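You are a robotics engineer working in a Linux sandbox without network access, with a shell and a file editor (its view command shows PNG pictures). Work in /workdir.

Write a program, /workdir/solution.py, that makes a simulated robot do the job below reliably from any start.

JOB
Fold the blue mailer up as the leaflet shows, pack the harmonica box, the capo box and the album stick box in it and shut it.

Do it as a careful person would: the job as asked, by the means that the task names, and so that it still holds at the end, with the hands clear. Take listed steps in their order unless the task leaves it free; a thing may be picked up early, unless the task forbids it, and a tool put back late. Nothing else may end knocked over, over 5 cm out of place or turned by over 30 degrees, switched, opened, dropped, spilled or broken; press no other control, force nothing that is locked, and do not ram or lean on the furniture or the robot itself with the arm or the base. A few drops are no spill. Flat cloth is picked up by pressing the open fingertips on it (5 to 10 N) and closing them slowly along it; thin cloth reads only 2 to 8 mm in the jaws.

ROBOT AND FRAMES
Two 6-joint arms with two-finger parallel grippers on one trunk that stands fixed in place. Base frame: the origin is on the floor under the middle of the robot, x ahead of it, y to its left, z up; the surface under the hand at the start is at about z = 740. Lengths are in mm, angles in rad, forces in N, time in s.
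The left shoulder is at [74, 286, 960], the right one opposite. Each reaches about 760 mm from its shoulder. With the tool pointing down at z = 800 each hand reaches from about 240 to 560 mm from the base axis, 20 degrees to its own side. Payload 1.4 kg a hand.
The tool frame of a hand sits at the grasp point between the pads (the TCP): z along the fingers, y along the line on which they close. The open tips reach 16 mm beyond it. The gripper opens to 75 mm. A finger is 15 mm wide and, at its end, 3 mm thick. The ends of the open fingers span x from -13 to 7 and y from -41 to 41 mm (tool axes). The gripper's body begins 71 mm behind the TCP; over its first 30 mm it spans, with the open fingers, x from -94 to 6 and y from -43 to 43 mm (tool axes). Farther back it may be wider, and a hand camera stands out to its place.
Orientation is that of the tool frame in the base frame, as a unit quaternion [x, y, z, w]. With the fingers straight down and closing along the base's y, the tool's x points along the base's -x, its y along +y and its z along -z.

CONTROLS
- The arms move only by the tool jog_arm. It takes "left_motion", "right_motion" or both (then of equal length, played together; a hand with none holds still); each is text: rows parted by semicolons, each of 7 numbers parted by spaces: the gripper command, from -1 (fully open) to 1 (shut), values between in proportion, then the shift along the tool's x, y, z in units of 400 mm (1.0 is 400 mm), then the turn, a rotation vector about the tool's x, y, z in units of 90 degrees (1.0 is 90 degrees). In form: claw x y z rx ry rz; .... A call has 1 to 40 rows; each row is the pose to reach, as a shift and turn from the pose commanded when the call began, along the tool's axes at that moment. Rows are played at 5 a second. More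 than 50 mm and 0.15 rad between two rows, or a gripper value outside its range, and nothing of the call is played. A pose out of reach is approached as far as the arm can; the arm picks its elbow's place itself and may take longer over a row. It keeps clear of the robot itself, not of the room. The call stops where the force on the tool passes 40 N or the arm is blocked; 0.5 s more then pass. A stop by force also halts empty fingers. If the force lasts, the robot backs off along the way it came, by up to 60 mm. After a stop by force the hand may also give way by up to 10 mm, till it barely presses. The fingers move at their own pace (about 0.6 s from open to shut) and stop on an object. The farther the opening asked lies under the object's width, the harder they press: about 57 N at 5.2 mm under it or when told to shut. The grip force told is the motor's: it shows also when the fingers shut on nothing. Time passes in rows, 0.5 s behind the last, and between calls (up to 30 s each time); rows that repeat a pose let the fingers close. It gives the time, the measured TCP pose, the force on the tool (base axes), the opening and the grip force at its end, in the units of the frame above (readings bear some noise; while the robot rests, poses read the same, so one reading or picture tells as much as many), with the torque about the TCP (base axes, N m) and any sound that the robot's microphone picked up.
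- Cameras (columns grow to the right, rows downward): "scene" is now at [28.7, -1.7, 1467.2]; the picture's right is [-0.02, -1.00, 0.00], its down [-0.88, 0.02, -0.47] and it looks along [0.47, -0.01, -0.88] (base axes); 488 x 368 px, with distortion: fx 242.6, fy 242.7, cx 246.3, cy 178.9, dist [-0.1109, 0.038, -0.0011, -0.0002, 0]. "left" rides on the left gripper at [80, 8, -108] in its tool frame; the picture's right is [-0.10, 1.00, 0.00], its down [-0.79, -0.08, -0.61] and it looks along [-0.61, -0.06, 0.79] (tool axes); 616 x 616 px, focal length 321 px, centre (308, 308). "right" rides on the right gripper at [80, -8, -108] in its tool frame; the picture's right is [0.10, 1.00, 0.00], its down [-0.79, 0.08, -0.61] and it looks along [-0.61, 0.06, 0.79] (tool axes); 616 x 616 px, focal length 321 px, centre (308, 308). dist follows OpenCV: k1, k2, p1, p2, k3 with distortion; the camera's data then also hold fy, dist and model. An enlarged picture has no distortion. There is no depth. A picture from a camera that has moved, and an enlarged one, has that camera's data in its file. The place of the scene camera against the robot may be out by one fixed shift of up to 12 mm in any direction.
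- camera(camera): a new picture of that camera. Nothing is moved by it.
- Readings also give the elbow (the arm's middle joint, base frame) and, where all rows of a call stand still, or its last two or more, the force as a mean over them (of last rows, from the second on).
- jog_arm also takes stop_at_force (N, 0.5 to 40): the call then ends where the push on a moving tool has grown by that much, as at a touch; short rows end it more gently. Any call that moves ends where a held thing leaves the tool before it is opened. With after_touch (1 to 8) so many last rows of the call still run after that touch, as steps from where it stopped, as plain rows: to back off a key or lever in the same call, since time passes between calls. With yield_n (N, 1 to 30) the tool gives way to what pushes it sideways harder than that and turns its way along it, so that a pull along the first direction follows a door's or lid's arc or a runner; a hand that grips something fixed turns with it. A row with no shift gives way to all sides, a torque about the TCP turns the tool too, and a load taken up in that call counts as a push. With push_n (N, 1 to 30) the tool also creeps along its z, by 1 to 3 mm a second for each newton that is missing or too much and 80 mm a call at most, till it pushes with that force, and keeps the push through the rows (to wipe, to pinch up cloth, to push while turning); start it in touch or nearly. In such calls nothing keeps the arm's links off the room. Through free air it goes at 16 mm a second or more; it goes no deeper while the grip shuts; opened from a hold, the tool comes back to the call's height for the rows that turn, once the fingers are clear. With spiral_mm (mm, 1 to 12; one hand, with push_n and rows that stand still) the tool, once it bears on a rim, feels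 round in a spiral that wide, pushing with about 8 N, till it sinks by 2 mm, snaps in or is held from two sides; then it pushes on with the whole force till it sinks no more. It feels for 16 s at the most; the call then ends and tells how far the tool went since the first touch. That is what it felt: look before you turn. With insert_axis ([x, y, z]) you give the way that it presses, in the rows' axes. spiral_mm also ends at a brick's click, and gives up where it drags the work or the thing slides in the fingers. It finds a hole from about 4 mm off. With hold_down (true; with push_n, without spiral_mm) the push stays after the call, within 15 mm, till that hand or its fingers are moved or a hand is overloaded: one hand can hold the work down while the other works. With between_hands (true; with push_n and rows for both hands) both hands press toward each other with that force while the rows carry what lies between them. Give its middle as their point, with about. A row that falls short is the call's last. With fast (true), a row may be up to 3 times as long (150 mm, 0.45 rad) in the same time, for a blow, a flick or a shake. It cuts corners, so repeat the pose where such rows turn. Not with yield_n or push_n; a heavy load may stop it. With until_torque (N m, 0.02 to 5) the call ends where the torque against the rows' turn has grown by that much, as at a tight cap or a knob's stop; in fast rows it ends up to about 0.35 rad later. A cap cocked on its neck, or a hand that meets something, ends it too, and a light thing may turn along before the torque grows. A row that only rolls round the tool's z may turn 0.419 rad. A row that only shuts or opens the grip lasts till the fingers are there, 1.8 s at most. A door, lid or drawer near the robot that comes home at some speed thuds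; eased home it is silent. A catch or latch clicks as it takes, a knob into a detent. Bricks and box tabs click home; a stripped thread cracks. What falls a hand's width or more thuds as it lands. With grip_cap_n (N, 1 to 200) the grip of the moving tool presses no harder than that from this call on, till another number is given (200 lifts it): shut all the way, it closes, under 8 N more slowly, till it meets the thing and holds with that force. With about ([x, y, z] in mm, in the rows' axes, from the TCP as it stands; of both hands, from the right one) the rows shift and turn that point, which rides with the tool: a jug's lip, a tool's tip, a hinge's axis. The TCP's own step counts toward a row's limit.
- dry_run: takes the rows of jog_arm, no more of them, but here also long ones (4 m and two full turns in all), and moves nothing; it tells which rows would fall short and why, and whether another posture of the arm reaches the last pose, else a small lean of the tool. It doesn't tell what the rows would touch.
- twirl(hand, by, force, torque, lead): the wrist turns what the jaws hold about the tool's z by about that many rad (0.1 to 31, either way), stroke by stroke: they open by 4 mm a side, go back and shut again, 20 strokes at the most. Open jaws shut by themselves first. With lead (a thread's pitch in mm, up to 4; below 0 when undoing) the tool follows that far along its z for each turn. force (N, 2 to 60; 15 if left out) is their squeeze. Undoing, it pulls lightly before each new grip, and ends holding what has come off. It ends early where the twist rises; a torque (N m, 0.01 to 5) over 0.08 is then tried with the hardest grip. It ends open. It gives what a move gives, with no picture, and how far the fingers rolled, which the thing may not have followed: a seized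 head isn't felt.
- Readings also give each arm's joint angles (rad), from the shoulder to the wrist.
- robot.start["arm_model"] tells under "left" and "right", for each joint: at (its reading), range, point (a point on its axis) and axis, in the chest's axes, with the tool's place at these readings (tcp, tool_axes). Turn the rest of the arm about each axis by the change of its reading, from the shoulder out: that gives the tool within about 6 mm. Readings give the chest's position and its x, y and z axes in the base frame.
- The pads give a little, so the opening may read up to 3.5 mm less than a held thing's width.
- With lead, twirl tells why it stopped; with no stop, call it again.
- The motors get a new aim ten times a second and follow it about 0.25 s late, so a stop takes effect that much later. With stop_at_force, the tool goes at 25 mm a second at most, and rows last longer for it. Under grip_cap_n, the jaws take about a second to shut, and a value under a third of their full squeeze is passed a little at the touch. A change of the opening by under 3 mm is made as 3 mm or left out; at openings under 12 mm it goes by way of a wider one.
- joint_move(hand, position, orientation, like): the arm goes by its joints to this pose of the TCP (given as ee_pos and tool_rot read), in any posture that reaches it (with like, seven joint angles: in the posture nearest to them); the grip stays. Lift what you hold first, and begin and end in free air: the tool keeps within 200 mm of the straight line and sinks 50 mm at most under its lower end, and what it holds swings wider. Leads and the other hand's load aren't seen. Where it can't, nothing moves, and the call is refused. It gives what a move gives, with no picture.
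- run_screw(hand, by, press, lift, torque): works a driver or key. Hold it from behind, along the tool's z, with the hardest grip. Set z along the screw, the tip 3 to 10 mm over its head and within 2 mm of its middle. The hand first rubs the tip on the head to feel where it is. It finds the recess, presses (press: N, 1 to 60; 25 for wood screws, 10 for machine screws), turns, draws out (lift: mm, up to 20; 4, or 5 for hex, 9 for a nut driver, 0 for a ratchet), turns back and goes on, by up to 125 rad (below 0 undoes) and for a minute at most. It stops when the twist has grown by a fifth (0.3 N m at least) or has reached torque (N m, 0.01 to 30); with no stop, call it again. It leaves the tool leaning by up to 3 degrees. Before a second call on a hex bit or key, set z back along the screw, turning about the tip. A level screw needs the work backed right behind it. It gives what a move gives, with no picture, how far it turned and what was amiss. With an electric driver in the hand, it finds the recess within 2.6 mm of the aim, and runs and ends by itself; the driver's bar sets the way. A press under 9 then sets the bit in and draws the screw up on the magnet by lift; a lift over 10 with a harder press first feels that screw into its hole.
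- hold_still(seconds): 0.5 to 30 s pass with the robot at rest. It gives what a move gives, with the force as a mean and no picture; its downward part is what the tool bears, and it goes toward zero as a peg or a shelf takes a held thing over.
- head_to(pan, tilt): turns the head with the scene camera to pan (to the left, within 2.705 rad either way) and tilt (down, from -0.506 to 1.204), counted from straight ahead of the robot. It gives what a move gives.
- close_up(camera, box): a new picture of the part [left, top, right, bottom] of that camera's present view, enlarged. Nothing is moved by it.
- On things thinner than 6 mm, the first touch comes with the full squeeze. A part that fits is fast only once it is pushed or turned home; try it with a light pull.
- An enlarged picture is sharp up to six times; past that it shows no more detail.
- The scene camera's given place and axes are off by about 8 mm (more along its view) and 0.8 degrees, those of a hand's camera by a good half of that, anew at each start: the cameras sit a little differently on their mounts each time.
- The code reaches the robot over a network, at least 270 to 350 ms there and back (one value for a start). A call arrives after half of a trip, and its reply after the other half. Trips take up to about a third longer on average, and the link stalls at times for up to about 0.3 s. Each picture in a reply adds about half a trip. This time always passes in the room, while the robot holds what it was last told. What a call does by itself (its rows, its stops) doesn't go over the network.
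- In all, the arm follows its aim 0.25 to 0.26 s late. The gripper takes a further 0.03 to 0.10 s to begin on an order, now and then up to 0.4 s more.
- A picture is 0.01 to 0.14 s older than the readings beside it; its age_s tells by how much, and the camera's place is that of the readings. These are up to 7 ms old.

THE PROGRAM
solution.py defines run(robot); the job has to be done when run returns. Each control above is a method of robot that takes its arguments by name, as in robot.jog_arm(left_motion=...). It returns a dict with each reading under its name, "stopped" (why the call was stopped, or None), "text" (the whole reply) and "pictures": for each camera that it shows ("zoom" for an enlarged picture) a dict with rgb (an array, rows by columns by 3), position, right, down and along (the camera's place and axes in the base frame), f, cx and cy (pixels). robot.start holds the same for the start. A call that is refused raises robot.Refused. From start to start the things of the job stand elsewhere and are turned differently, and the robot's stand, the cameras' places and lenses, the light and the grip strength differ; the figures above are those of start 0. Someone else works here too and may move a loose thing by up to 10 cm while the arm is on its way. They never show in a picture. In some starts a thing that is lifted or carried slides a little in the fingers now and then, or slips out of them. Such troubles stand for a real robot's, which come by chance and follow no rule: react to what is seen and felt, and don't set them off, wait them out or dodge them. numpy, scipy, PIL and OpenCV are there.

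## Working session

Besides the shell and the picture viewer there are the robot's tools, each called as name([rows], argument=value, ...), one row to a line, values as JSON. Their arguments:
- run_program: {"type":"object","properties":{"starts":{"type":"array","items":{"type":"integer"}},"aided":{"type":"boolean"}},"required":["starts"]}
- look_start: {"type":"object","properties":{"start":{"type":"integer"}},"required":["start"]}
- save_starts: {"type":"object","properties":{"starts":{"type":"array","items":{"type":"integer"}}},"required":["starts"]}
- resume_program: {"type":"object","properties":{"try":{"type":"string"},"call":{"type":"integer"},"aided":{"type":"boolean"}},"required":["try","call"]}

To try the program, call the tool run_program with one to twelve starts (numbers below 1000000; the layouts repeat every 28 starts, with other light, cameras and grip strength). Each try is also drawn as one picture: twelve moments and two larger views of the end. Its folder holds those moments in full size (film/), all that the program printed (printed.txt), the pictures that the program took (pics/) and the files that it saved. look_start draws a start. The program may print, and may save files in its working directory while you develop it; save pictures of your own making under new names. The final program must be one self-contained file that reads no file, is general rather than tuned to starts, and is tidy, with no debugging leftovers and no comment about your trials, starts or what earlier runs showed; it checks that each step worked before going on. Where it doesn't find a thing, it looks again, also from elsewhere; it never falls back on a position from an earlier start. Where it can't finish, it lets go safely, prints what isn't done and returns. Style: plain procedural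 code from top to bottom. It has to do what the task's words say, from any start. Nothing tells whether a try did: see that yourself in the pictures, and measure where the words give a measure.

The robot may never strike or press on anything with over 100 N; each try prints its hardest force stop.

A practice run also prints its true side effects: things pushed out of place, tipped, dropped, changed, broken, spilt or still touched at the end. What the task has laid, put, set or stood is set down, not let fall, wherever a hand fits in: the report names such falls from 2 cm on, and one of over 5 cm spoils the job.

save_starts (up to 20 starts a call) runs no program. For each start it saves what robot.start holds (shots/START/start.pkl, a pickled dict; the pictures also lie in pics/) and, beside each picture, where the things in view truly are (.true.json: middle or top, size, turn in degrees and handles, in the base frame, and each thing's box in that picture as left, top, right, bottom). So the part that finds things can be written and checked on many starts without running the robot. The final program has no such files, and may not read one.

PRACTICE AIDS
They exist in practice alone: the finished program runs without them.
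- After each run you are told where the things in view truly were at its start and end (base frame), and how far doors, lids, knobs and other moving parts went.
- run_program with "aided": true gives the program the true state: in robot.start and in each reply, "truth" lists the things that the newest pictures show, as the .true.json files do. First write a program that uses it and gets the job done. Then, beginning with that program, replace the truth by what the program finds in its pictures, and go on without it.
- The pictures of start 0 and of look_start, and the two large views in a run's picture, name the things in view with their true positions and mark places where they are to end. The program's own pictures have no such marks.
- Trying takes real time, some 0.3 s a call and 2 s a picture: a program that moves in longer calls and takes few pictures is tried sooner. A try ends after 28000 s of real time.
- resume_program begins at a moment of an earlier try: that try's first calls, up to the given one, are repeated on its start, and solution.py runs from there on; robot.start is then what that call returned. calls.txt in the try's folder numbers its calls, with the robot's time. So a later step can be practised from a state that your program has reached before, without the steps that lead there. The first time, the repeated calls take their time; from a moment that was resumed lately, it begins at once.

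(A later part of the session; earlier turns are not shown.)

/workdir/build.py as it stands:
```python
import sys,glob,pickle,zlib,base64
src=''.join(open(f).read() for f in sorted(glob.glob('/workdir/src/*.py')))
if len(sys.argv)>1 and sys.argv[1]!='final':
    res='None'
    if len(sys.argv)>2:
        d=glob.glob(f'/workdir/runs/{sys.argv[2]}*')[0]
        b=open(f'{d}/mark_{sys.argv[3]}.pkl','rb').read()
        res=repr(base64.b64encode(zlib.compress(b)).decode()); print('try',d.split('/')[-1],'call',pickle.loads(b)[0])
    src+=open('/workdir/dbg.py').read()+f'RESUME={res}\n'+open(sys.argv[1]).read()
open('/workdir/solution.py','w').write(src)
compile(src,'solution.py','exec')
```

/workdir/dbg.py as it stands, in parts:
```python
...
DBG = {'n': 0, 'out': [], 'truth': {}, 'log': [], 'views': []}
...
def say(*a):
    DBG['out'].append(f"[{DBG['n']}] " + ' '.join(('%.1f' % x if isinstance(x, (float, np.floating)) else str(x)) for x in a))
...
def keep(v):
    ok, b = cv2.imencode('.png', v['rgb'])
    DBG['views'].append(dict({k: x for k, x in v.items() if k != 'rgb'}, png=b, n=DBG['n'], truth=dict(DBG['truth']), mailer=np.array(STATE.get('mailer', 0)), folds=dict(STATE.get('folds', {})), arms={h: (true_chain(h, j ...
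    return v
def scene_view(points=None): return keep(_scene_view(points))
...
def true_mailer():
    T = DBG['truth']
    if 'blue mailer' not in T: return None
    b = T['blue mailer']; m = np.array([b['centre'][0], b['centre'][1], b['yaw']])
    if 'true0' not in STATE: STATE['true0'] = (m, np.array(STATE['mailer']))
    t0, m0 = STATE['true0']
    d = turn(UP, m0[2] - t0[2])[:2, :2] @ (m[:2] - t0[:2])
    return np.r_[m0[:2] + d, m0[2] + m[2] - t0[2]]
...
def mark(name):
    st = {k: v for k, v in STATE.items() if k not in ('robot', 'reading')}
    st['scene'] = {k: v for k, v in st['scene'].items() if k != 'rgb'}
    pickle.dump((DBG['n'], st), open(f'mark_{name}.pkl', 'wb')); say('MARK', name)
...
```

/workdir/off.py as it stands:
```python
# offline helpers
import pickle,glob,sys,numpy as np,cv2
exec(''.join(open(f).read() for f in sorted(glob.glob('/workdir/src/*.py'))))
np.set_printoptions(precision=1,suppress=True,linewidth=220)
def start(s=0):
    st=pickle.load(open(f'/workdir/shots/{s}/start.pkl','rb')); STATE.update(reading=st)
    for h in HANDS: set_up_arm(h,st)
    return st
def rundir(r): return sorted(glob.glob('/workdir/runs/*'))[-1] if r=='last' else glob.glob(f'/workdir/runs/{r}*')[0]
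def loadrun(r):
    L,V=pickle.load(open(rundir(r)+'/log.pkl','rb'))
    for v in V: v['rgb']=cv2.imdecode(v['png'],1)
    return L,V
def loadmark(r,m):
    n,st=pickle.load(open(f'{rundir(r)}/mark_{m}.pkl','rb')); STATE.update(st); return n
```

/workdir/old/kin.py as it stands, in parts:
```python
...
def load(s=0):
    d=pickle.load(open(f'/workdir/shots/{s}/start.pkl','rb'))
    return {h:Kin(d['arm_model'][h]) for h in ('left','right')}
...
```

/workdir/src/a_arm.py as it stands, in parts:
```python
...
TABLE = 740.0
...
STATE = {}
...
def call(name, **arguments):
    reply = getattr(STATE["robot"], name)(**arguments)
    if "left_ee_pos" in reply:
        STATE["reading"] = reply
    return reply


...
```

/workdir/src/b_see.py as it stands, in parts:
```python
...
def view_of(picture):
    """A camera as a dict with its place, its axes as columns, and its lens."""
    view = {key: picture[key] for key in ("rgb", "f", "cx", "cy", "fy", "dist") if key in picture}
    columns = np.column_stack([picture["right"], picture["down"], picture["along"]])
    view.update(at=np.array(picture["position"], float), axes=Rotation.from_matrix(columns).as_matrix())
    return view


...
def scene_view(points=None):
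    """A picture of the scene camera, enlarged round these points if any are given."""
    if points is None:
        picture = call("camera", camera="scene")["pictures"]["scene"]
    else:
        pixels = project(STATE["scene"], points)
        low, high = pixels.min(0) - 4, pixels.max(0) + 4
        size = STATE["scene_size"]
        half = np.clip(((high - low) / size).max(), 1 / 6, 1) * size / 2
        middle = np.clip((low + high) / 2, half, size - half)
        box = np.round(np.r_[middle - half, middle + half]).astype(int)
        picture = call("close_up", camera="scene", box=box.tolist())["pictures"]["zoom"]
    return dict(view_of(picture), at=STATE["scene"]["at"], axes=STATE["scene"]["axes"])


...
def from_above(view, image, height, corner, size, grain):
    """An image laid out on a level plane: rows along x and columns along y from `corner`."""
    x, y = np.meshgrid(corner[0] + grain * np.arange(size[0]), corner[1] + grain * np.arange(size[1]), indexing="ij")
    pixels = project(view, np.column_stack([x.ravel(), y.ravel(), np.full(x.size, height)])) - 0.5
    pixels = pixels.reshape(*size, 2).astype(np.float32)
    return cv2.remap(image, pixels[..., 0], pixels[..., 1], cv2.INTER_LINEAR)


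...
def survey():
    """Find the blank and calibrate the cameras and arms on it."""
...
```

```bash
cd /workdir && for r in 023 024 033; do echo "#### $r"; awk '/^RESUME=/{f=1;next} f' runs/${r}_start0/solution.py | cut -c1-260 | head -50; done; echo; cat runs/023_start0/out.txt | cut -c1-200 | head -50; echo; cat runs/024_start0/out.txt | cut -c1-200; echo; cat runs/029_start0/out.txt | cut -c1-200
```

```text
#### 023
def experiment():
    spots=np.array([(s*u,v,CARD) for s in (-1,1) for u,v in [(0,0),(70,0),(140,0),(220,0),(125,-95),(50,-100),(125,95),(50,95),(60,190),(125,195)]])
    STATE['verbose']=1
    slide(np.array([385,215,18-90.]),spots); park('right'); upd(); say(STATE['mailer'])
    STATE['verbose']=0
    flip('left',(50,-131.8),-90,180,72,44); rp('left','front'); upd()
    flip('left',(253.3,0),0,-90,68,48); rp('left','ri'); upd()
    flip('left',(-253.3,0),180,-90,68,48); rp('left','li'); upd()
    flip('left',(-155,198),180,-90,61,48); rp('left','lw'); upd()
    mark('flipped')
    o=(-90,55,15)
    go_to(left=at((-200,199,70),o))
    bear_down(15,right=at((35,0,CARD),(225,-48,0))); rp('right','hold')
    move(left=at((-180,199,8),o)); settle('left')
    move(left=[at((-175,199,3),o),at((-125,199,3),o)],step=12); rp('left','under')
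    B=lambda u,r,a,F: at(arc('back',u,r,a),o,force=F*np.array([0,-sin(a),cos(a)]))
    for u,r,a,F in ((-105,140,12,.5),(-95,140,30,1),(-85,140,55,1),(-80,120,75,1.2),(-80,100,95,1.5),(-80,88,115,1.6)):
        move(left=B(u,r,a,F),step=12); rp('left',a)
        if a in (55,115): snap(-40,70,100,190)
    rp('right')
    move(left=[B(-85,88,100,0),B(-85,100,70,0),B(-200,110,65,0)],step=15); rp('left','away')
    rise('right',height=60); park('left','right'); say(ang()); snap(0,30,60,260)
    mark('back')
#### 024
def experiment():
    o=(-90,60,12); g=40
    go_to(left=at((-200,199,70),o,g,1))
    bear_down(15,right=at((35,0,CARD),(225,-48,0))); rp('right','hold')
    move(left=at((-180,199,7),o,g,1)); settle('left')
    move(left=[at((-175,199,2),o,g,1),at((-120,199,2),o,g,1)],step=12); rp('left','under',ftip('left',1))
    for a in (10,20,35,50,58):
        w=at((-118+min(a,20)*0.4,199,2),o,g,1,force=(0.5,0,min(a,30)/25))
        move(left=swung(w,'back',a),step=12); rp('left',a,ftip('left',1))
        if a in (20,58): snap(-40,110,80,170)
    w=at((-112,199,2),o,g,1)
    move(left=[swung(w,'back',a) for a in (40,25,12)]+[swung(at((-190,199,2),o,g,1),'back',12)]); rp('left','out')
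    mark('bent')
    o=(-90,55,15)
    B=lambda u,r,a,F: at(arc('back',u,r,a),o,force=F*np.array([0,-sin(a),cos(a)]))
    move(left=[B(-180,140,4,0),B(-75,140,4,0)],step=15); rp('left','under')
    for u,r,a,F in ((-75,140,30,.5),(-75,135,55,1),(-75,120,75,1.2),(-75,100,95,1.5),(-75,88,115,1.6)):
        move(left=B(u,r,a,F),step=12); rp('left',a)
        if a in (55,115): snap(-40,70,100,190)
    rp('right')
    move(left=[B(-85,88,100,0),B(-85,100,70,0),B(-200,110,65,0)],step=15); rp('left','away')
    rise('right',height=60); park('left','right'); say(ang()); snap(0,30,60,260)
    mark('back')
#### 033
def need(ok,what):
    if not ok: raise Trouble(what)
def front_wall():
    u=52
    go_to(left=at((-110,-40,110),(180,0,28))); move(left=at((-40,-10,60),(180,0,28)),rest=0)
    bear_down(22,20,left=at((-40,17,CARD),(180,0,28))); upd(); rp('left')
    B=lambda p,a=0,F=0: at(p,(-8,np.interp(a,[50,110],[30,55]),32),np.interp(a,[60,110],[45,28]),1,force=F*np.array([0,sin(a),cos(a)]))
    go_to(right=at((u+20,-140,70),(0,10,32),45,1)); move(right=B((u,-140,7))); settle('right')
    move(right=[B((u,-140,5)),B((u,-122,5))],step=8); rp('right','under',ftip('right',1))
    STATE['verbose']=('fw',)
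    A=lambda a,F=0,r=None: B(arc('front',u,r or np.interp(a,[0,30,60,100],[63,58,58,54]),a),a,F)
    follow(right=[A(a,min(a/14,4)) for a in (12,24,36,48,60,72,84,96,108,120,130,138,143,143)])
    STATE['verbose']=0
    call('hold_still',seconds=8); snap(20,-40,40,170); rp('right')
    move(right=[A(125,2),A(110,1),A(90),A(78),A(78,0,95),at((150,-100,95),(0,10,40)),at((220,-80,95),(0,10,40))]); rp('right','away')
def ear(end,top,m=1):
    t=-1 if end=='front' else 1
    h='right' if m>0 else 'left'
    def E(a,r=42,F=0,z=35):
        lean=(0,0,30) if t<0 else (-90,-50,np.interp(a,[0,60,130],[12,27,40]))
        return at((100+r*cos(a)+4*sin(a),t*(62-r*sin(a)+4*cos(a)),z),lean,force=F*np.array([-sin(a),-t*cos(a),0]),mirror=m)
    go_to(**{h:E(5,110,0,70)})
    move(**{h:[E(-9,75),E(-14,44)]}); settle(h); rp(h,'behind ear')
    STATE['verbose']=('fw','bw',h[0]+end[0]+'e')
    follow(4,**{h:[E(a,42,np.clip(a/15,0,2)) for a in (10,30,50,70,90,110,top,top)]}); STATE['verbose']=0
    call('hold_still',seconds=7); snap(60*m,0,50,150)
    move(**{h:[E(100),E(70),at((150,-10,55),(0,0,30) if t<0 else (-90,-50,25),mirror=m),at((200,-10,80),(0,0,30) if t<0 else (-90,-50,25),mirror=m)]}); rp(h,'out')
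def experiment():
    upd(); say(STATE['mailer'])
    o=(-90,-52,8); I=lambda u,z,g=40: at((u,0,z),o,g,-1)
    go_to(right=I(275,70)); move(right=I(262,8)); settle('right'); move(right=[I(262,5),I(237,5)],step=10); rp('right','under',ftip('right',-1))
    H=lambda g=0: at((183.2+52*cos(34),0,1.4+52*sin(34)),o,g)
    move(right=H(20)); rp('right')
    carry('right',np.array([418,170,6-90.]),H); rp('right','carried')
    move(right=[at((262,0,55),o,30),at((275,0,80),o,30)]); upd(); say(STATE['mailer'],ang())
    mark('slid')
    front_wall(); need(now('front wall')>70 or now('front wall')==-99,'fw')
    rise('left',height=12); upd(); bear_down(22,14,left=at((-55,-5,CARD),(180,0,28))); upd()
    mark('front')
    ear('back',130); upd()
    ear('front',130); upd()
    snap(30,0,50,190)
    mark('ears')

[48] before rise l tip [-124.7   94.2    2.2] err [ 0.3 -0.8 -0.6] F [4 1 9] op 0  |  | off [26 -6  0] tilt 0 z742
[48] before rise r tip [ 138.7 -104.1    1.1] err [13.7 -9.1 -1.7] F [ 6 -3 12] op 0  |  | off [26 -6  0] tilt 0 z742
[50] [386.8 189.7 -72. ]
[61] front l tip [ 56.4 -92.4 100. ] err [6.4 4.2 0.3] F [0 0 0] op 75  | fw=14
[74] ri l tip [226.5   5.4 107.1] err [6.9 5.4 5.5] F [0 0 1] op 75  | fw=14 riw=16 rwt=-2 | off [-2  1  0] tilt 0 z742
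[87] li l tip [-220.3    7.4  102.5] err [-0.7  7.4  0.9] F [-1  0 -1] op 74  | fw=14 liw=16 lwt=-2
[100] lw l tip [-127.7  204.   105.5] err [-2.7  6.   4.8] F [ 0  0 -1] op 75  | liw=16 llw=16 lwt=-2 | off [-2  1  0] tilt 0 z742
[100] MARK flipped
[106] hold r tip [35.6 -0.  -1.5] err [ 0.6 -0.  -4.3] F [ 2 -4 13] op 0  | fw=14 llw=16 riw=16 rwt=-2
[111] under l tip [-133.3  201.     4.5] err [-8.3  2.   1.5] F [-4  2  1] op 0  | fw=14 llw=22 riw=16 rwt=-2
[112] 12 l tip [-108.8  193.5   23.7] err [-3.8 -2.4 -6.8] F [-2  2 -2] op 0  | bw=2 fw=14 llw=49 riw=16 rwt=-2
[113] 30 l tip [-104.1  182.    59.9] err [ -9.1   1.7 -11.5] F [-2  3 -3] op 0  | bw=14 fw=14 l=5 llw=52 riw=16 rwt=-2 | off [ 2  3 -2] tilt 0 z741
[114] 55 l tip [-87.7 141.6 112.4] err [-2.7  2.3 -3.6] F [-1  2 -1] op 0  | fw=14 llw=33 riw=16 rwt=-2 | off [ 2  3 -2] tilt 0 z741
[116] 75 l tip [-80.9  85.4 112.6] err [-0.9 -4.7 -4.7] F [ 0  1 -1] op 0  | fw=14 llw=33 lwt=-2 riw=16 rwt=-2 | off [ 2  3 -2] tilt 0 z741
[117] 95 l tip [-79.   43.2  97.1] err [ 1.  -7.1 -4. ] F [ 0  2 -1] op 0  | fw=14 liw=16 lwt=-2 rwt=-2 | off [ 2  3 -2] tilt 0 z741
[118] 115 l tip [-78.6  13.3  75.4] err [ 1.4 -8.5 -5.8] F [ 0  1 -1] op 0  | fw=14 liw=16 lwt=-2 rwt=-2 | off [ 2  3 -2] tilt 0 z741
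[119] r tip [36.3  1.5 -1.2] err [ 1.3  1.5 -4. ] F [ 2 -3 13] op 0  | fw=14 liw=16 lwt=-2 rwt=-2 | off [ 2  3 -2] tilt 0 z741
[120] away l tip [-200.9  105.5  100.6] err [-0.9  0.  -0.5] F [ 1 -2  0] op 0  | fw=14 liw=16 llw=33 lwt=-2 rwt=-2 | off [ 2  3 -2] tilt 0 z741
[122] fw=14 liw=16 llw=33 lwt=-2 | off [ 2  3 -2] tilt 0 z741
[123] MARK back

[106] hold r tip [36.3 -0.3 -1.7] err [ 1.3 -0.3 -4.5] F [ 3 -4 13] op 0  | fw=14 llw=16 riw=16 rwt=-2
[111] under [-125.9  199.7    4.4] l tip [-115.6  200.    22.7] err [-6.1  1.   2.5] F [-3  3  1] op 40  | fw=14 llw=16 riw=16 rwt=-2
[112] 10 [-114.4  192.3   18.6] l tip [-103.9  189.7   36.5] err [-0.4 -3.9 -7.7] F [-1  2 -1] op 40  | bw=2 fw=14 llw=30 riw=16 rwt=-2
[113] 20 [-111.4  186.4   39.2] l tip [-100.5  180.9   56.3] err [ -1.   -3.2 -10.6] F [-2  2 -2] op 40  | bw=8 fw=14 l=4 llw=35 riw=16 rwt=-2
[115] 35 [-112.4  170.4   69.7] l tip [-101.4  160.8   85. ] err [ -1.9  -2.1 -12.1] F [-1  2 -3] op 40  | bw=20 fw=14 l=8 llw=42 riw=16 rwt=-2
[116] 50 [-112.7  146.8   97.8] l tip [-101.6  133.6  110.1] err [ -2.1  -1.  -10.7] F [-1  2 -4] op 40  | bw=36 fw=14 l=7 llw=44 rwt=-2
[117] 58 [-113.1  131.2  110.3] l tip [-102.1  116.3  120.6] err [-2.6 -1.  -9.5] F [-1  2 -2] op 40  | bw=45 fw=14 l=7 llw=45 rwt=-2
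[119] out l tip [-182.9  192.1   49. ] err [-3.4  0.1  0.1] F [ 1 -2  1] op 40  | bw=16 fw=14 llw=20 riw=16 rwt=-2
[119] MARK bent
[120] under l tip [-81.3 197.5   5.7] err [-6.3 -1.1 -5.5] F [-3  3 -1] op 0  | bw=14 fw=14 l=-1 llw=43 riw=16 rwt=-1 | off [ 1  4 -3] tilt 0 z741
[121] 30 l tip [-79.9 180.5  63.1] err [-4.9  0.3 -8.3] F [-1  3 -2] op 0  | bw=31 fw=14 l=1 llw=56 riw=16 rwt=-1 | off [ 1  5 -3] tilt 0 z741
[122] 55 l tip [-82.8 139.5 103.1] err [-7.8  3.1 -8.9] F [-3  3 -3] op 0  | bw=56 fw=14 l=4 llw=51 rwt=-1 | off [ 1  5 -3] tilt 0 z741
[124] 75 l tip [-83.4  97.5 115.5] err [-8.4  7.5 -1.8] F [-3  4  0] op 0  | bw=78 fw=14 l=5 llw=38 rwt=-1 | off [ 1  5 -3] tilt 0 z741
[125] 95 l tip [-80.2  57.5 103.9] err [-5.2  7.3  2.8] F [-2  4  1] op 0  | bw=99 fw=14 l=5 llw=28 rlw=-3 rwt=-1 | off [ 1  5 -3] tilt 0 z741
[126] 115 l tip [-80.7  46.2 100.4] err [-5.7 24.3 19.2] F [-4  5  6] op 0  | bw=104 fw=14 l=7 llw=28 lwt=-1 rbe=-7 rwt=-1 | off [ 2  5 -2] tilt 0 z741
[127] r tip [36.8  2.9 -1.7] err [ 1.8  2.9 -4.5] F [ 2 -4 12] op 0  | bw=104 fw=14 l=7 llw=28 lwt=-1 rbe=-7 rwt=-1 | off [ 2  5 -2] tilt 0 z741
[128] away l tip [-201.1  105.6  101.7] err [-1.1  0.2  0.7] F [ 1 -2  0] op 0  | bw=48 fw=14 liw=16 llw=28 lwt=-1 rbe=-1 rwt=-1 | off [ 2  5 -2] tilt 0 z741
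[130] fw=14 liw=16 llw=28 lwt=-1 | off [ 2  5 -2] tilt 0 z742
[131] MARK back

[125] hold r tip [ 69.5 -26.6   0.4] err [ 1.5  1.4 -2.4] F [ 3 -4 13] op 0  | bw=16 fw=14 liw=16 llw=20 riw=16 rwt=-1
[126] under l tip [-78.7 196.5   7.8] err [-3.7 -1.9 -5.8] F [-2  3 -2] op 0  | bw=16 fw=15 llw=37 riw=16 rwt=-1 | off [ 4  9 -5] tilt 0 z741
[127] 30 l tip [-77.7 180.7  64.9] err [-2.7  0.4 -6.5] F [-2  3 -2] op 0  | bw=30 fw=15 llw=54 riw=16 rwt=-1 | off [ 5 12 -6] tilt 0 z742
[128] 55 l tip [-81.8 138.  104.8] err [-6.8  1.6 -7.2] F [-2  4 -3] op 0  | bw=55 fw=15 l=3 llw=50 rfe=1 riw=16 row=2 | off [ 5 12 -7] tilt 2 z745
[129] 75 l tip [-83.5  97.9 110.1] err [-11.5   9.1  -2.4] F [-5  5  0] op 0  | bw=79 fw=15 l=4 llw=50 rfe=1 riw=16 row=1 | off [ 7 13 -7] tilt 1 z743
[130] 95 l tip [-69.9  47.8  93.3] err [-1.9 -2.9 -2.7] F [1 0 1] op 0  | bw=110 fw=15 l=4 llw=27 rfe=1 | off [ 5 10 -5] tilt 0 z741
[131] 116 l tip [-67.5  11.1  78.4] err [-2.5 -8.5 -3.9] F [-1  3  0] op 0  | bw=132 fw=15 l=3 llw=27 rfe=1 rlw=-3 | off [ 5  9 -5] tilt 0 z741
[132] r tip [ 70.2 -23.   -0.7] err [ 2.   4.1 -3.5] F [ 1 -2 11] op 0  | bw=132 fw=15 l=3 llw=27 rfe=1 rlw=-3 | off [ 5  9 -5] tilt 0 z741
[133] l tip [-67.4   8.   76.4] err [-2.4 -7.4 -3.7] F [0 2 1] op 0  | bw=130 fw=15 l=2 llw=27 rfe=1 rlw=-1 | off [ 4  3 -3] tilt 0 z741
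[134] alone l tip [-67.    7.7  76.1] err [-2.  -7.7 -4. ] F [-1  2  0] op 0  | bw=130 l=2 llw=27 lwt=-1 rfe=1 riw=16 rlw=-1 | off [ 4  2 -2] tilt 0 z741
[135] 130 l tip [-67.3  -8.   64.4] err [ -2.3 -10.4  -4.4] F [0 3 2] op 0  | bw=136 l=3 lbe=-2 llw=27 lwt=-1 rfe=1 riw=16 rlw=-1 | off [ 3 -9  1] tilt 0 z741
[136] 140 l tip [-65.7 -16.3  54.7] err [-0.7 -7.9 -3.2] F [0 1 5] op 0  | bw=138 l=3 lbe=-5 llw=27 lwt=-1 rfe=1 riw=16 rlw=-1 | off [  4 -20   3] tilt 0 z741
[137] 148 l tip [-64.7 -17.6  50.3] err [ 0.3 -2.   2.3] F [-1  2  8] op 0  | bw=141 l=3 lbe=-8 llw=27 lwt=-1 rfe=1 riw=16 rlw=-1 | off [  4 -20   3] tilt 0 z741
[139] l tip [-64.6 -19.   48.8] err [ 0.4 -3.4  0.8] F [0 2 6] op 0  | bw=142 l=3 lbe=-12 llw=27 lwt=-1 rfe=1 riw=16 rlw=-1 | off [  4 -20   3] tilt 0 z741
[140] away l tip [-201.9   88.2  108.6] err [-1.9  0.7  0.9] F [ 1 -3  0] op 0  | fw=15 lbe=-1 liw=17 llw=27 lwt=-1 rbe=-1 rfe=1 riw=16 | off [  3 -27   5] tilt 0 z741
[141] bw=83 l=1 lbe=-1 liw=17 llw=27 lwt=-1 | off [  3 -27   5] tilt 0 z741
[142] MARK back
```

View /workdir/start0/pics/000_scene.png

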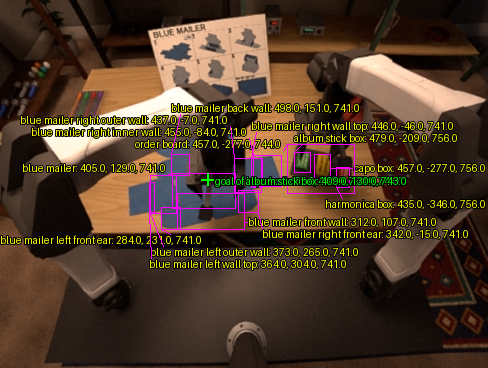

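```bash
cd /workdir && cat > tmp/top.py <<'E'
import sys; sys.path.insert(0,'/workdir')
from off import *
import json
ims=[]
for s in range(28):
    st=start(s); v=view_of(st['pictures']['scene'])
    im=from_above(v,v['rgb'],TABLE,np.array([100.,-600]),(200,330),4.0)
    im=(255*(im/255.)**0.7).astype('uint8')[::-1,::-1].copy()
    for x in (300,500,700): cv2.line(im,(0,199-(x-100)//4),(8,199-(x-100)//4),(0,255,255),1)
    cv2.line(im,(329-150,190),(329-150,199),(0,255,255),1)
    cv2.putText(im,str(s),(3,14),0,0.5,(255,255,0),1); ims.append(im)
cv2.imwrite('/workdir/tmp/m.png',np.vstack([np.hstack(ims[i:i+4]) for i in range(0,28,4)])[...,::-1])
E
python3 tmp/top.py; cat runs/033_start0/calls.txt | tail -3; ls -la --time-style=full-iso runs/049_start0 | head -5
```

```text
224 500.5 s close_up
225 503.1 s jog_arm
226 503.4 s close_up
total 1612
drwxr-xr-x  4 agent agent    4096 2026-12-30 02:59:36.665901920 +0000 .
drwxr-xr-x 52 agent agent    4096 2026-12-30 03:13:56.945933363 +0000 ..
-rw-r--r--  1 agent agent    7770 1970-01-01 00:00:00.000000000 +0000 calls.txt
drwxr-xr-x  2 agent agent    4096 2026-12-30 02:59:36.653901920 +0000 film
```

View /workdir/tmp/m.png

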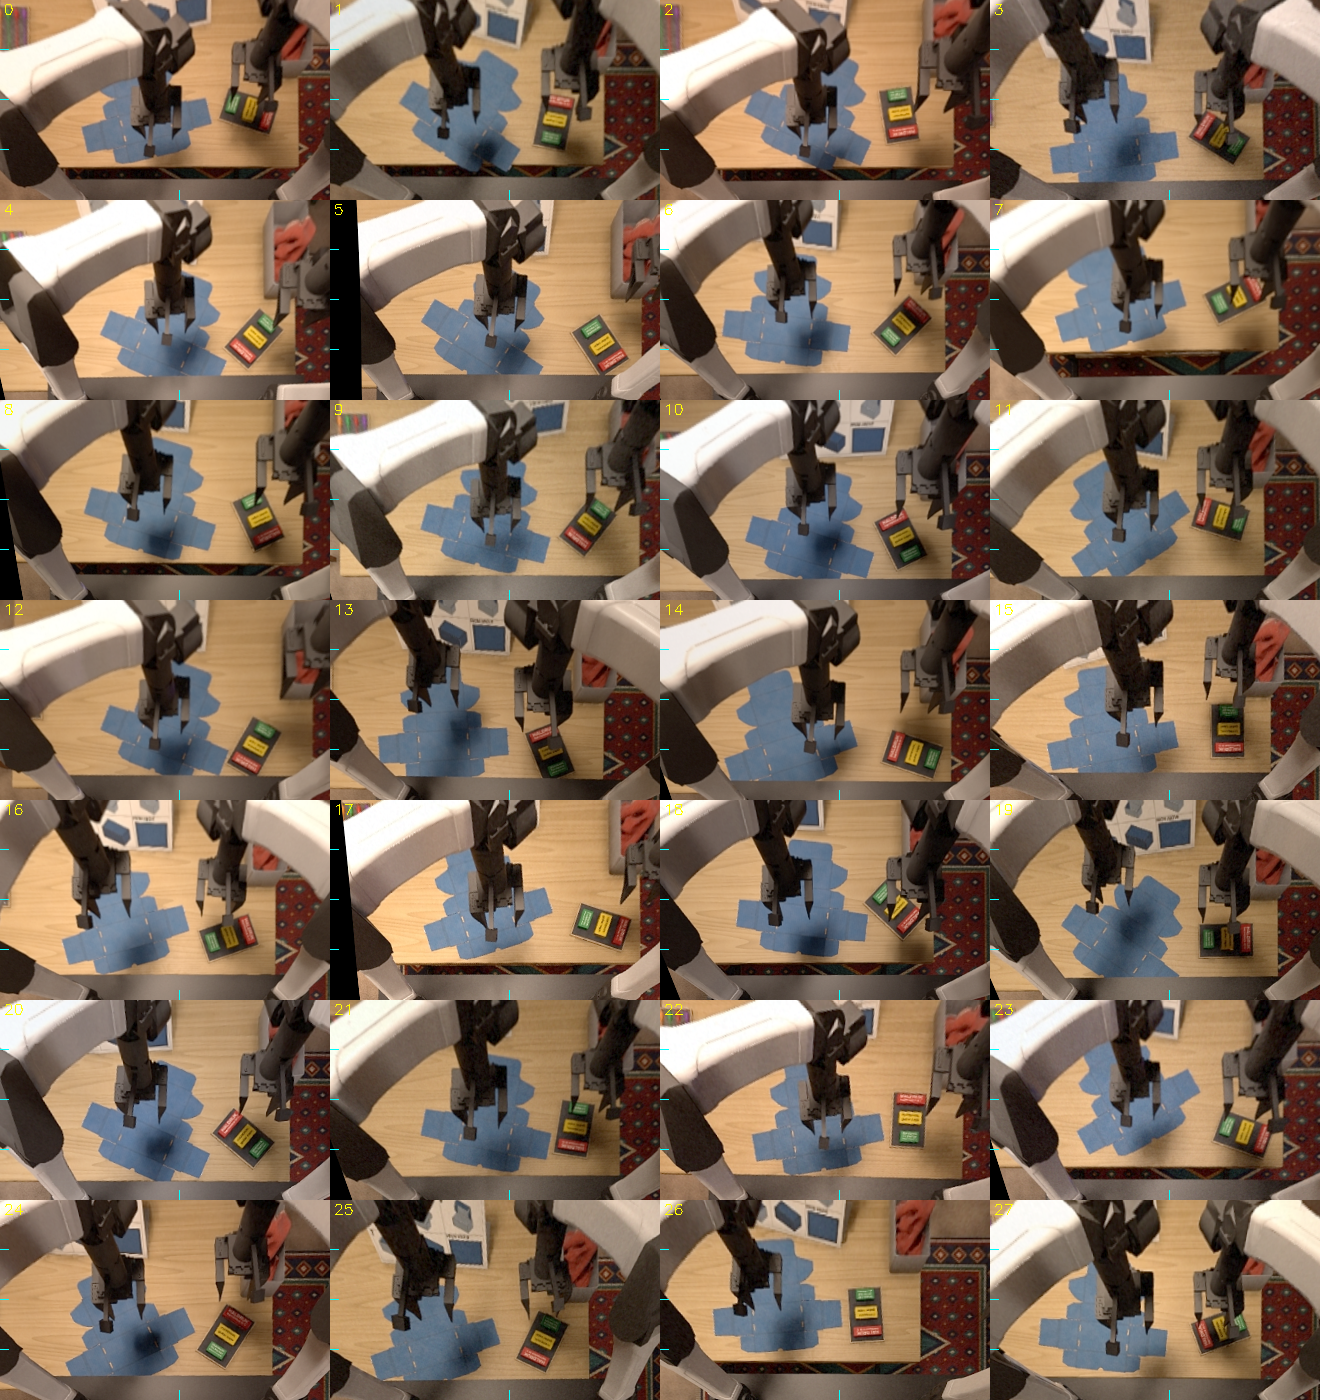

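```bash
cd /workdir && cat > tmp/bx.py <<'E'
import sys; sys.path.insert(0,'/workdir')
from off import *
import json
ims=[]; S=set()
for s in range(28):
    st=start(s); T={}
    for c in ('scene','right','left'):
        for f in glob.glob(f'shots/{s}/pics/*{c}*.true.json'):
            T.update({t['name']:t for t in json.load(open(f))['things']})
    B=[T.get(n) for n in ('harmonica box','capo box','album stick box','order board','blue mailer')]
    S|={(b['name'],tuple(b['size']),tuple(b['foot_top_z'])) for b in B if b}
    print(s,[tuple(int(x) for x in b['centre'][:2]) if b else None for b in B[:3]],int(B[3]['yaw']),'| M',[int(x) for x in B[4]['centre'][:2]],int(B[4]['yaw']+90),[ (k,t['centre'][:2],t['size'][:2],t['yaw']) for k,t in T.items() if 'leaf' in k])
    if s%3==0:
        im=st['pictures']['right']['rgb']; ims.append(cv2.resize(im,None,fx=.45,fy=.45,interpolation=cv2.INTER_AREA))
print(S)
cv2.imwrite('/workdir/tmp/m.png',np.vstack([np.hstack(ims[i:i+5]) for i in range(0,10,5)])[...,::-1])
E
python3 tmp/bx.py
```

```text
0 [(435, -346), (457, -277), (479, -209)] 162 | M [405, 129] 13 []
1 [(478, -192), (408, -178), (337, -164)] -101 | M [390, 196] -32 []
2 [(371, -268), (442, -257), (513, -246)] 99 | M [400, 104] -25 []
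3 [(395, -142), (356, -202), (317, -262)] -33 | M [303, 217] 6 []
4 [(281, -259), (334, -309), (387, -358)] 47 | M [305, 52] -24 []
5 [(246, -402), (306, -362), (366, -322)] 124 | M [313, 104] -32 []
6 [(430, -303), (379, -252), (328, -201)] -135 | M [363, 214] -8 []
7 [(520, -323), (489, -258), (458, -193)] -154 | M [446, 190] 16 []
8 [(342, -329), (407, -298), (472, -267)] 116 | M [409, 126] -16 []
9 [(329, -275), (385, -319), (442, -364)] 52 | M [357, 87] -15 []Traceback (most recent call last):
  File "/workdir/tmp/bx.py", line 12, in <module>
    print(s,[tuple(int(x) for x in b['centre'][:2]) if b else None for b in B[:3]],int(B[3]['yaw']),'| M',[int(x) for x in B[4]['centre'][:2]],int(B[4]['yaw']+90),[ (k,t['centre'][:2],t['size'][:2],t['yaw']) for k,t in T.items() if 'leaf' in k])
                                                                                       ~~~~^^^^^^^
TypeError: 'NoneType' object is not subscriptable
```

View /workdir/tmp/m.png

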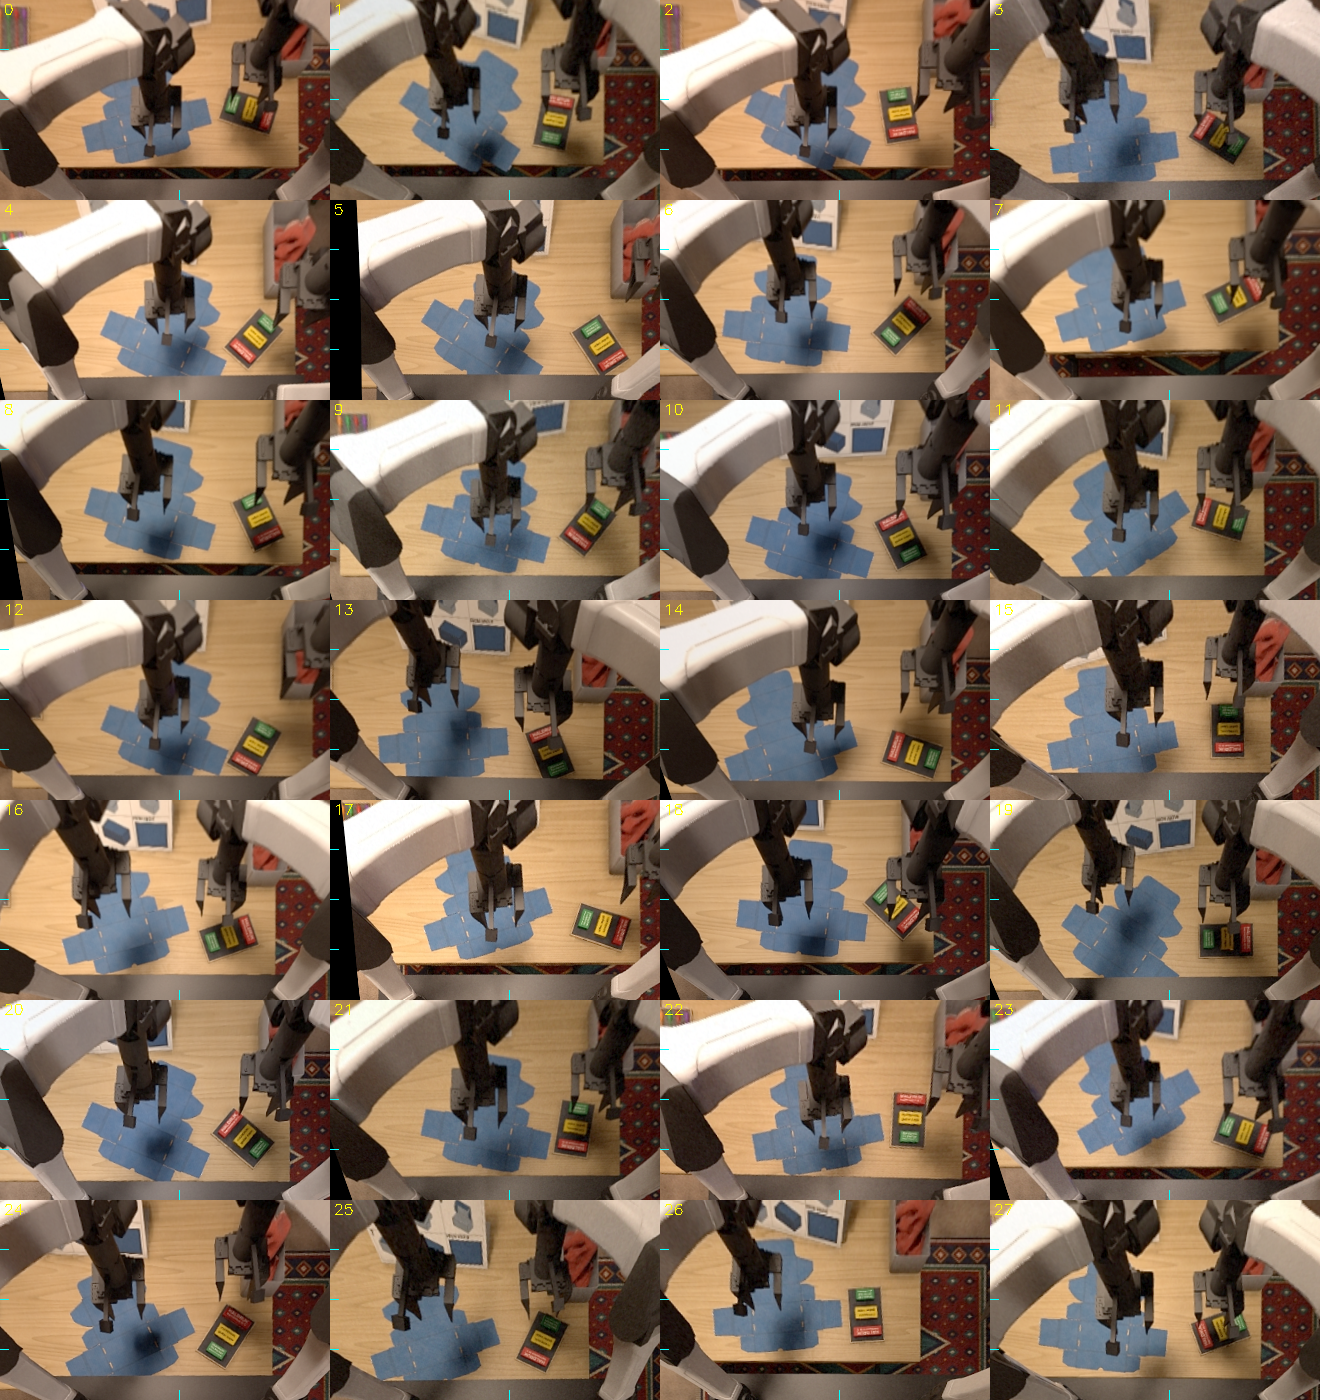

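```bash
cd /workdir && python3 - <<'E'
s=open('tmp/bx.py').read()
a=s.index("    print(s,[tuple"); b=s.index("    if s%3==0")
s=s[:a]+"    print(s,[tuple(int(x) for x in b['centre'][:2]) if b else None for b in B[:3]],int(B[0]['yaw']) if B[0] else None,'M',([int(x) for x in B[4]['centre'][:2]],int(B[4]['yaw']+90)) if B[4] else None)\n"+s[b:]
s=s.replace("/workdir/tmp/m.png","/workdir/tmp/bx.png")
open('tmp/bx.py','w').write(s)
E
python3 tmp/bx.py | tail -19
```

```text
10 [(407, -192), (343, -224), (278, -256)] -64 M ([314, 137], -17)
11 [(441, -131), (420, -200), (399, -269)] -17 M ([360, 163], 32)
12 [(237, -261), (300, -296), (363, -331)] 61 M ([332, 58], -21)
13 [(358, -136), (292, -163), (225, -190)] -68 M ([314, 256], 5)
14 [(314, -205), (291, -274), (269, -342)] -18 M ([299, 196], 17)
15 [(284, -252), (356, -251), (428, -251)] 90 M ([299, 204], 10)
16 [(359, -256), (336, -188), (313, -120)] -161 M ([350, 228], 16)
17 [(358, -437), (381, -369), (404, -301)] 162 M ([415, 83], 18)
18 [(396, -276), (446, -224), (495, -172)] 136 M ([405, 141], -7)
19 [(332, -293), (332, -221), (331, -149)] -180 M ([298, 203], -35)
20 [(405, -187), (358, -242), (312, -298)] -40 M ([351, 141], -24)
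21 [(300, -235), (371, -247), (442, -258)] 81 M ([354, 102], -11)
22 [(488, -262), (416, -260), (344, -257)] -92 M ([342, 94], 11)
23 [(341, -339), (366, -271), (390, -203)] 160 M ([458, 145], 29)
24 [(400, -234), (339, -194), (279, -155)] -123 M ([300, 176], 25)
25 [(272, -109), (336, -141), (401, -172)] 64 M ([311, 284], 17)
26 [(352, -112), (424, -107), (496, -103)] 94 M ([412, 243], 4)
27 [(356, -142), (382, -210), (407, -277)] 21 M ([349, 261], -5)
{('album stick box', (70.0, 40.0, 16.0), (748.0, 764.0)), ('order board', (140.0, 220.0, 8.0), (740.0, 748.0)), ('blue mailer', (206.0, 118.0, 3.0), (740.0, 743.0)), ('capo box', (85.0, 45.0, 16.0), (748.0, 764.0)), ('harmonica box', (108.0, 34.0, 17.0), (748.0, 765.0))}
```

View /workdir/tmp/bx.png

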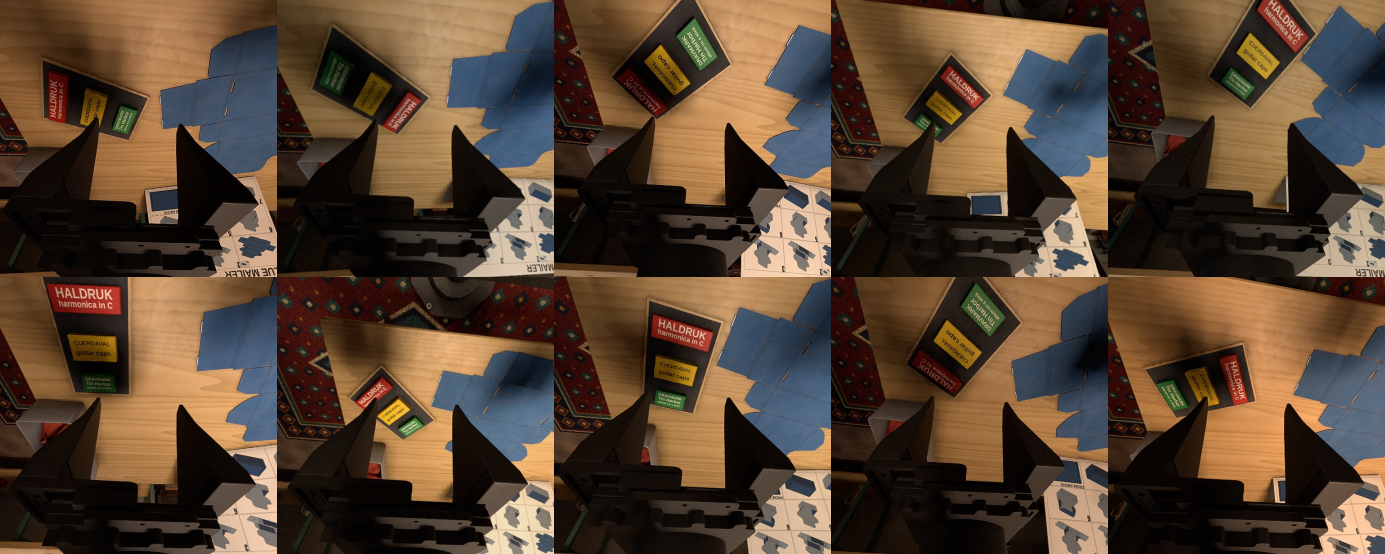

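```bash
cd /workdir
cat > e.py <<'E'
_ca=calibrate_arm
def calibrate_arm(h):
    g=_ca(h); say(h,g,STATE[h]['errors'][:6]*1000,STATE[h]['errors'][6:9],STATE[h]['play']*1000); return g
def experiment():
    STATE['scene']=view_of(call('camera',camera='scene')['pictures']['scene']); keep(STATE['scene'])
    survey(); say(STATE['mailer'],[(t['centre'],t['yaw']) for n,t in DBG['truth'].items() if n=='blue mailer']); true_mailer()
    keep(dict(view_of(call('camera',camera='scene')['pictures']['scene']),at=STATE['scene']['at'],axes=STATE['scene']['axes']))
    scene_view(np.array([[220,-450,750],[540,-450,750],[220,-50,750],[540,-50,750]]))
    mark('cal')
E
python3 build.py e.py
```

```text
(no output)
```

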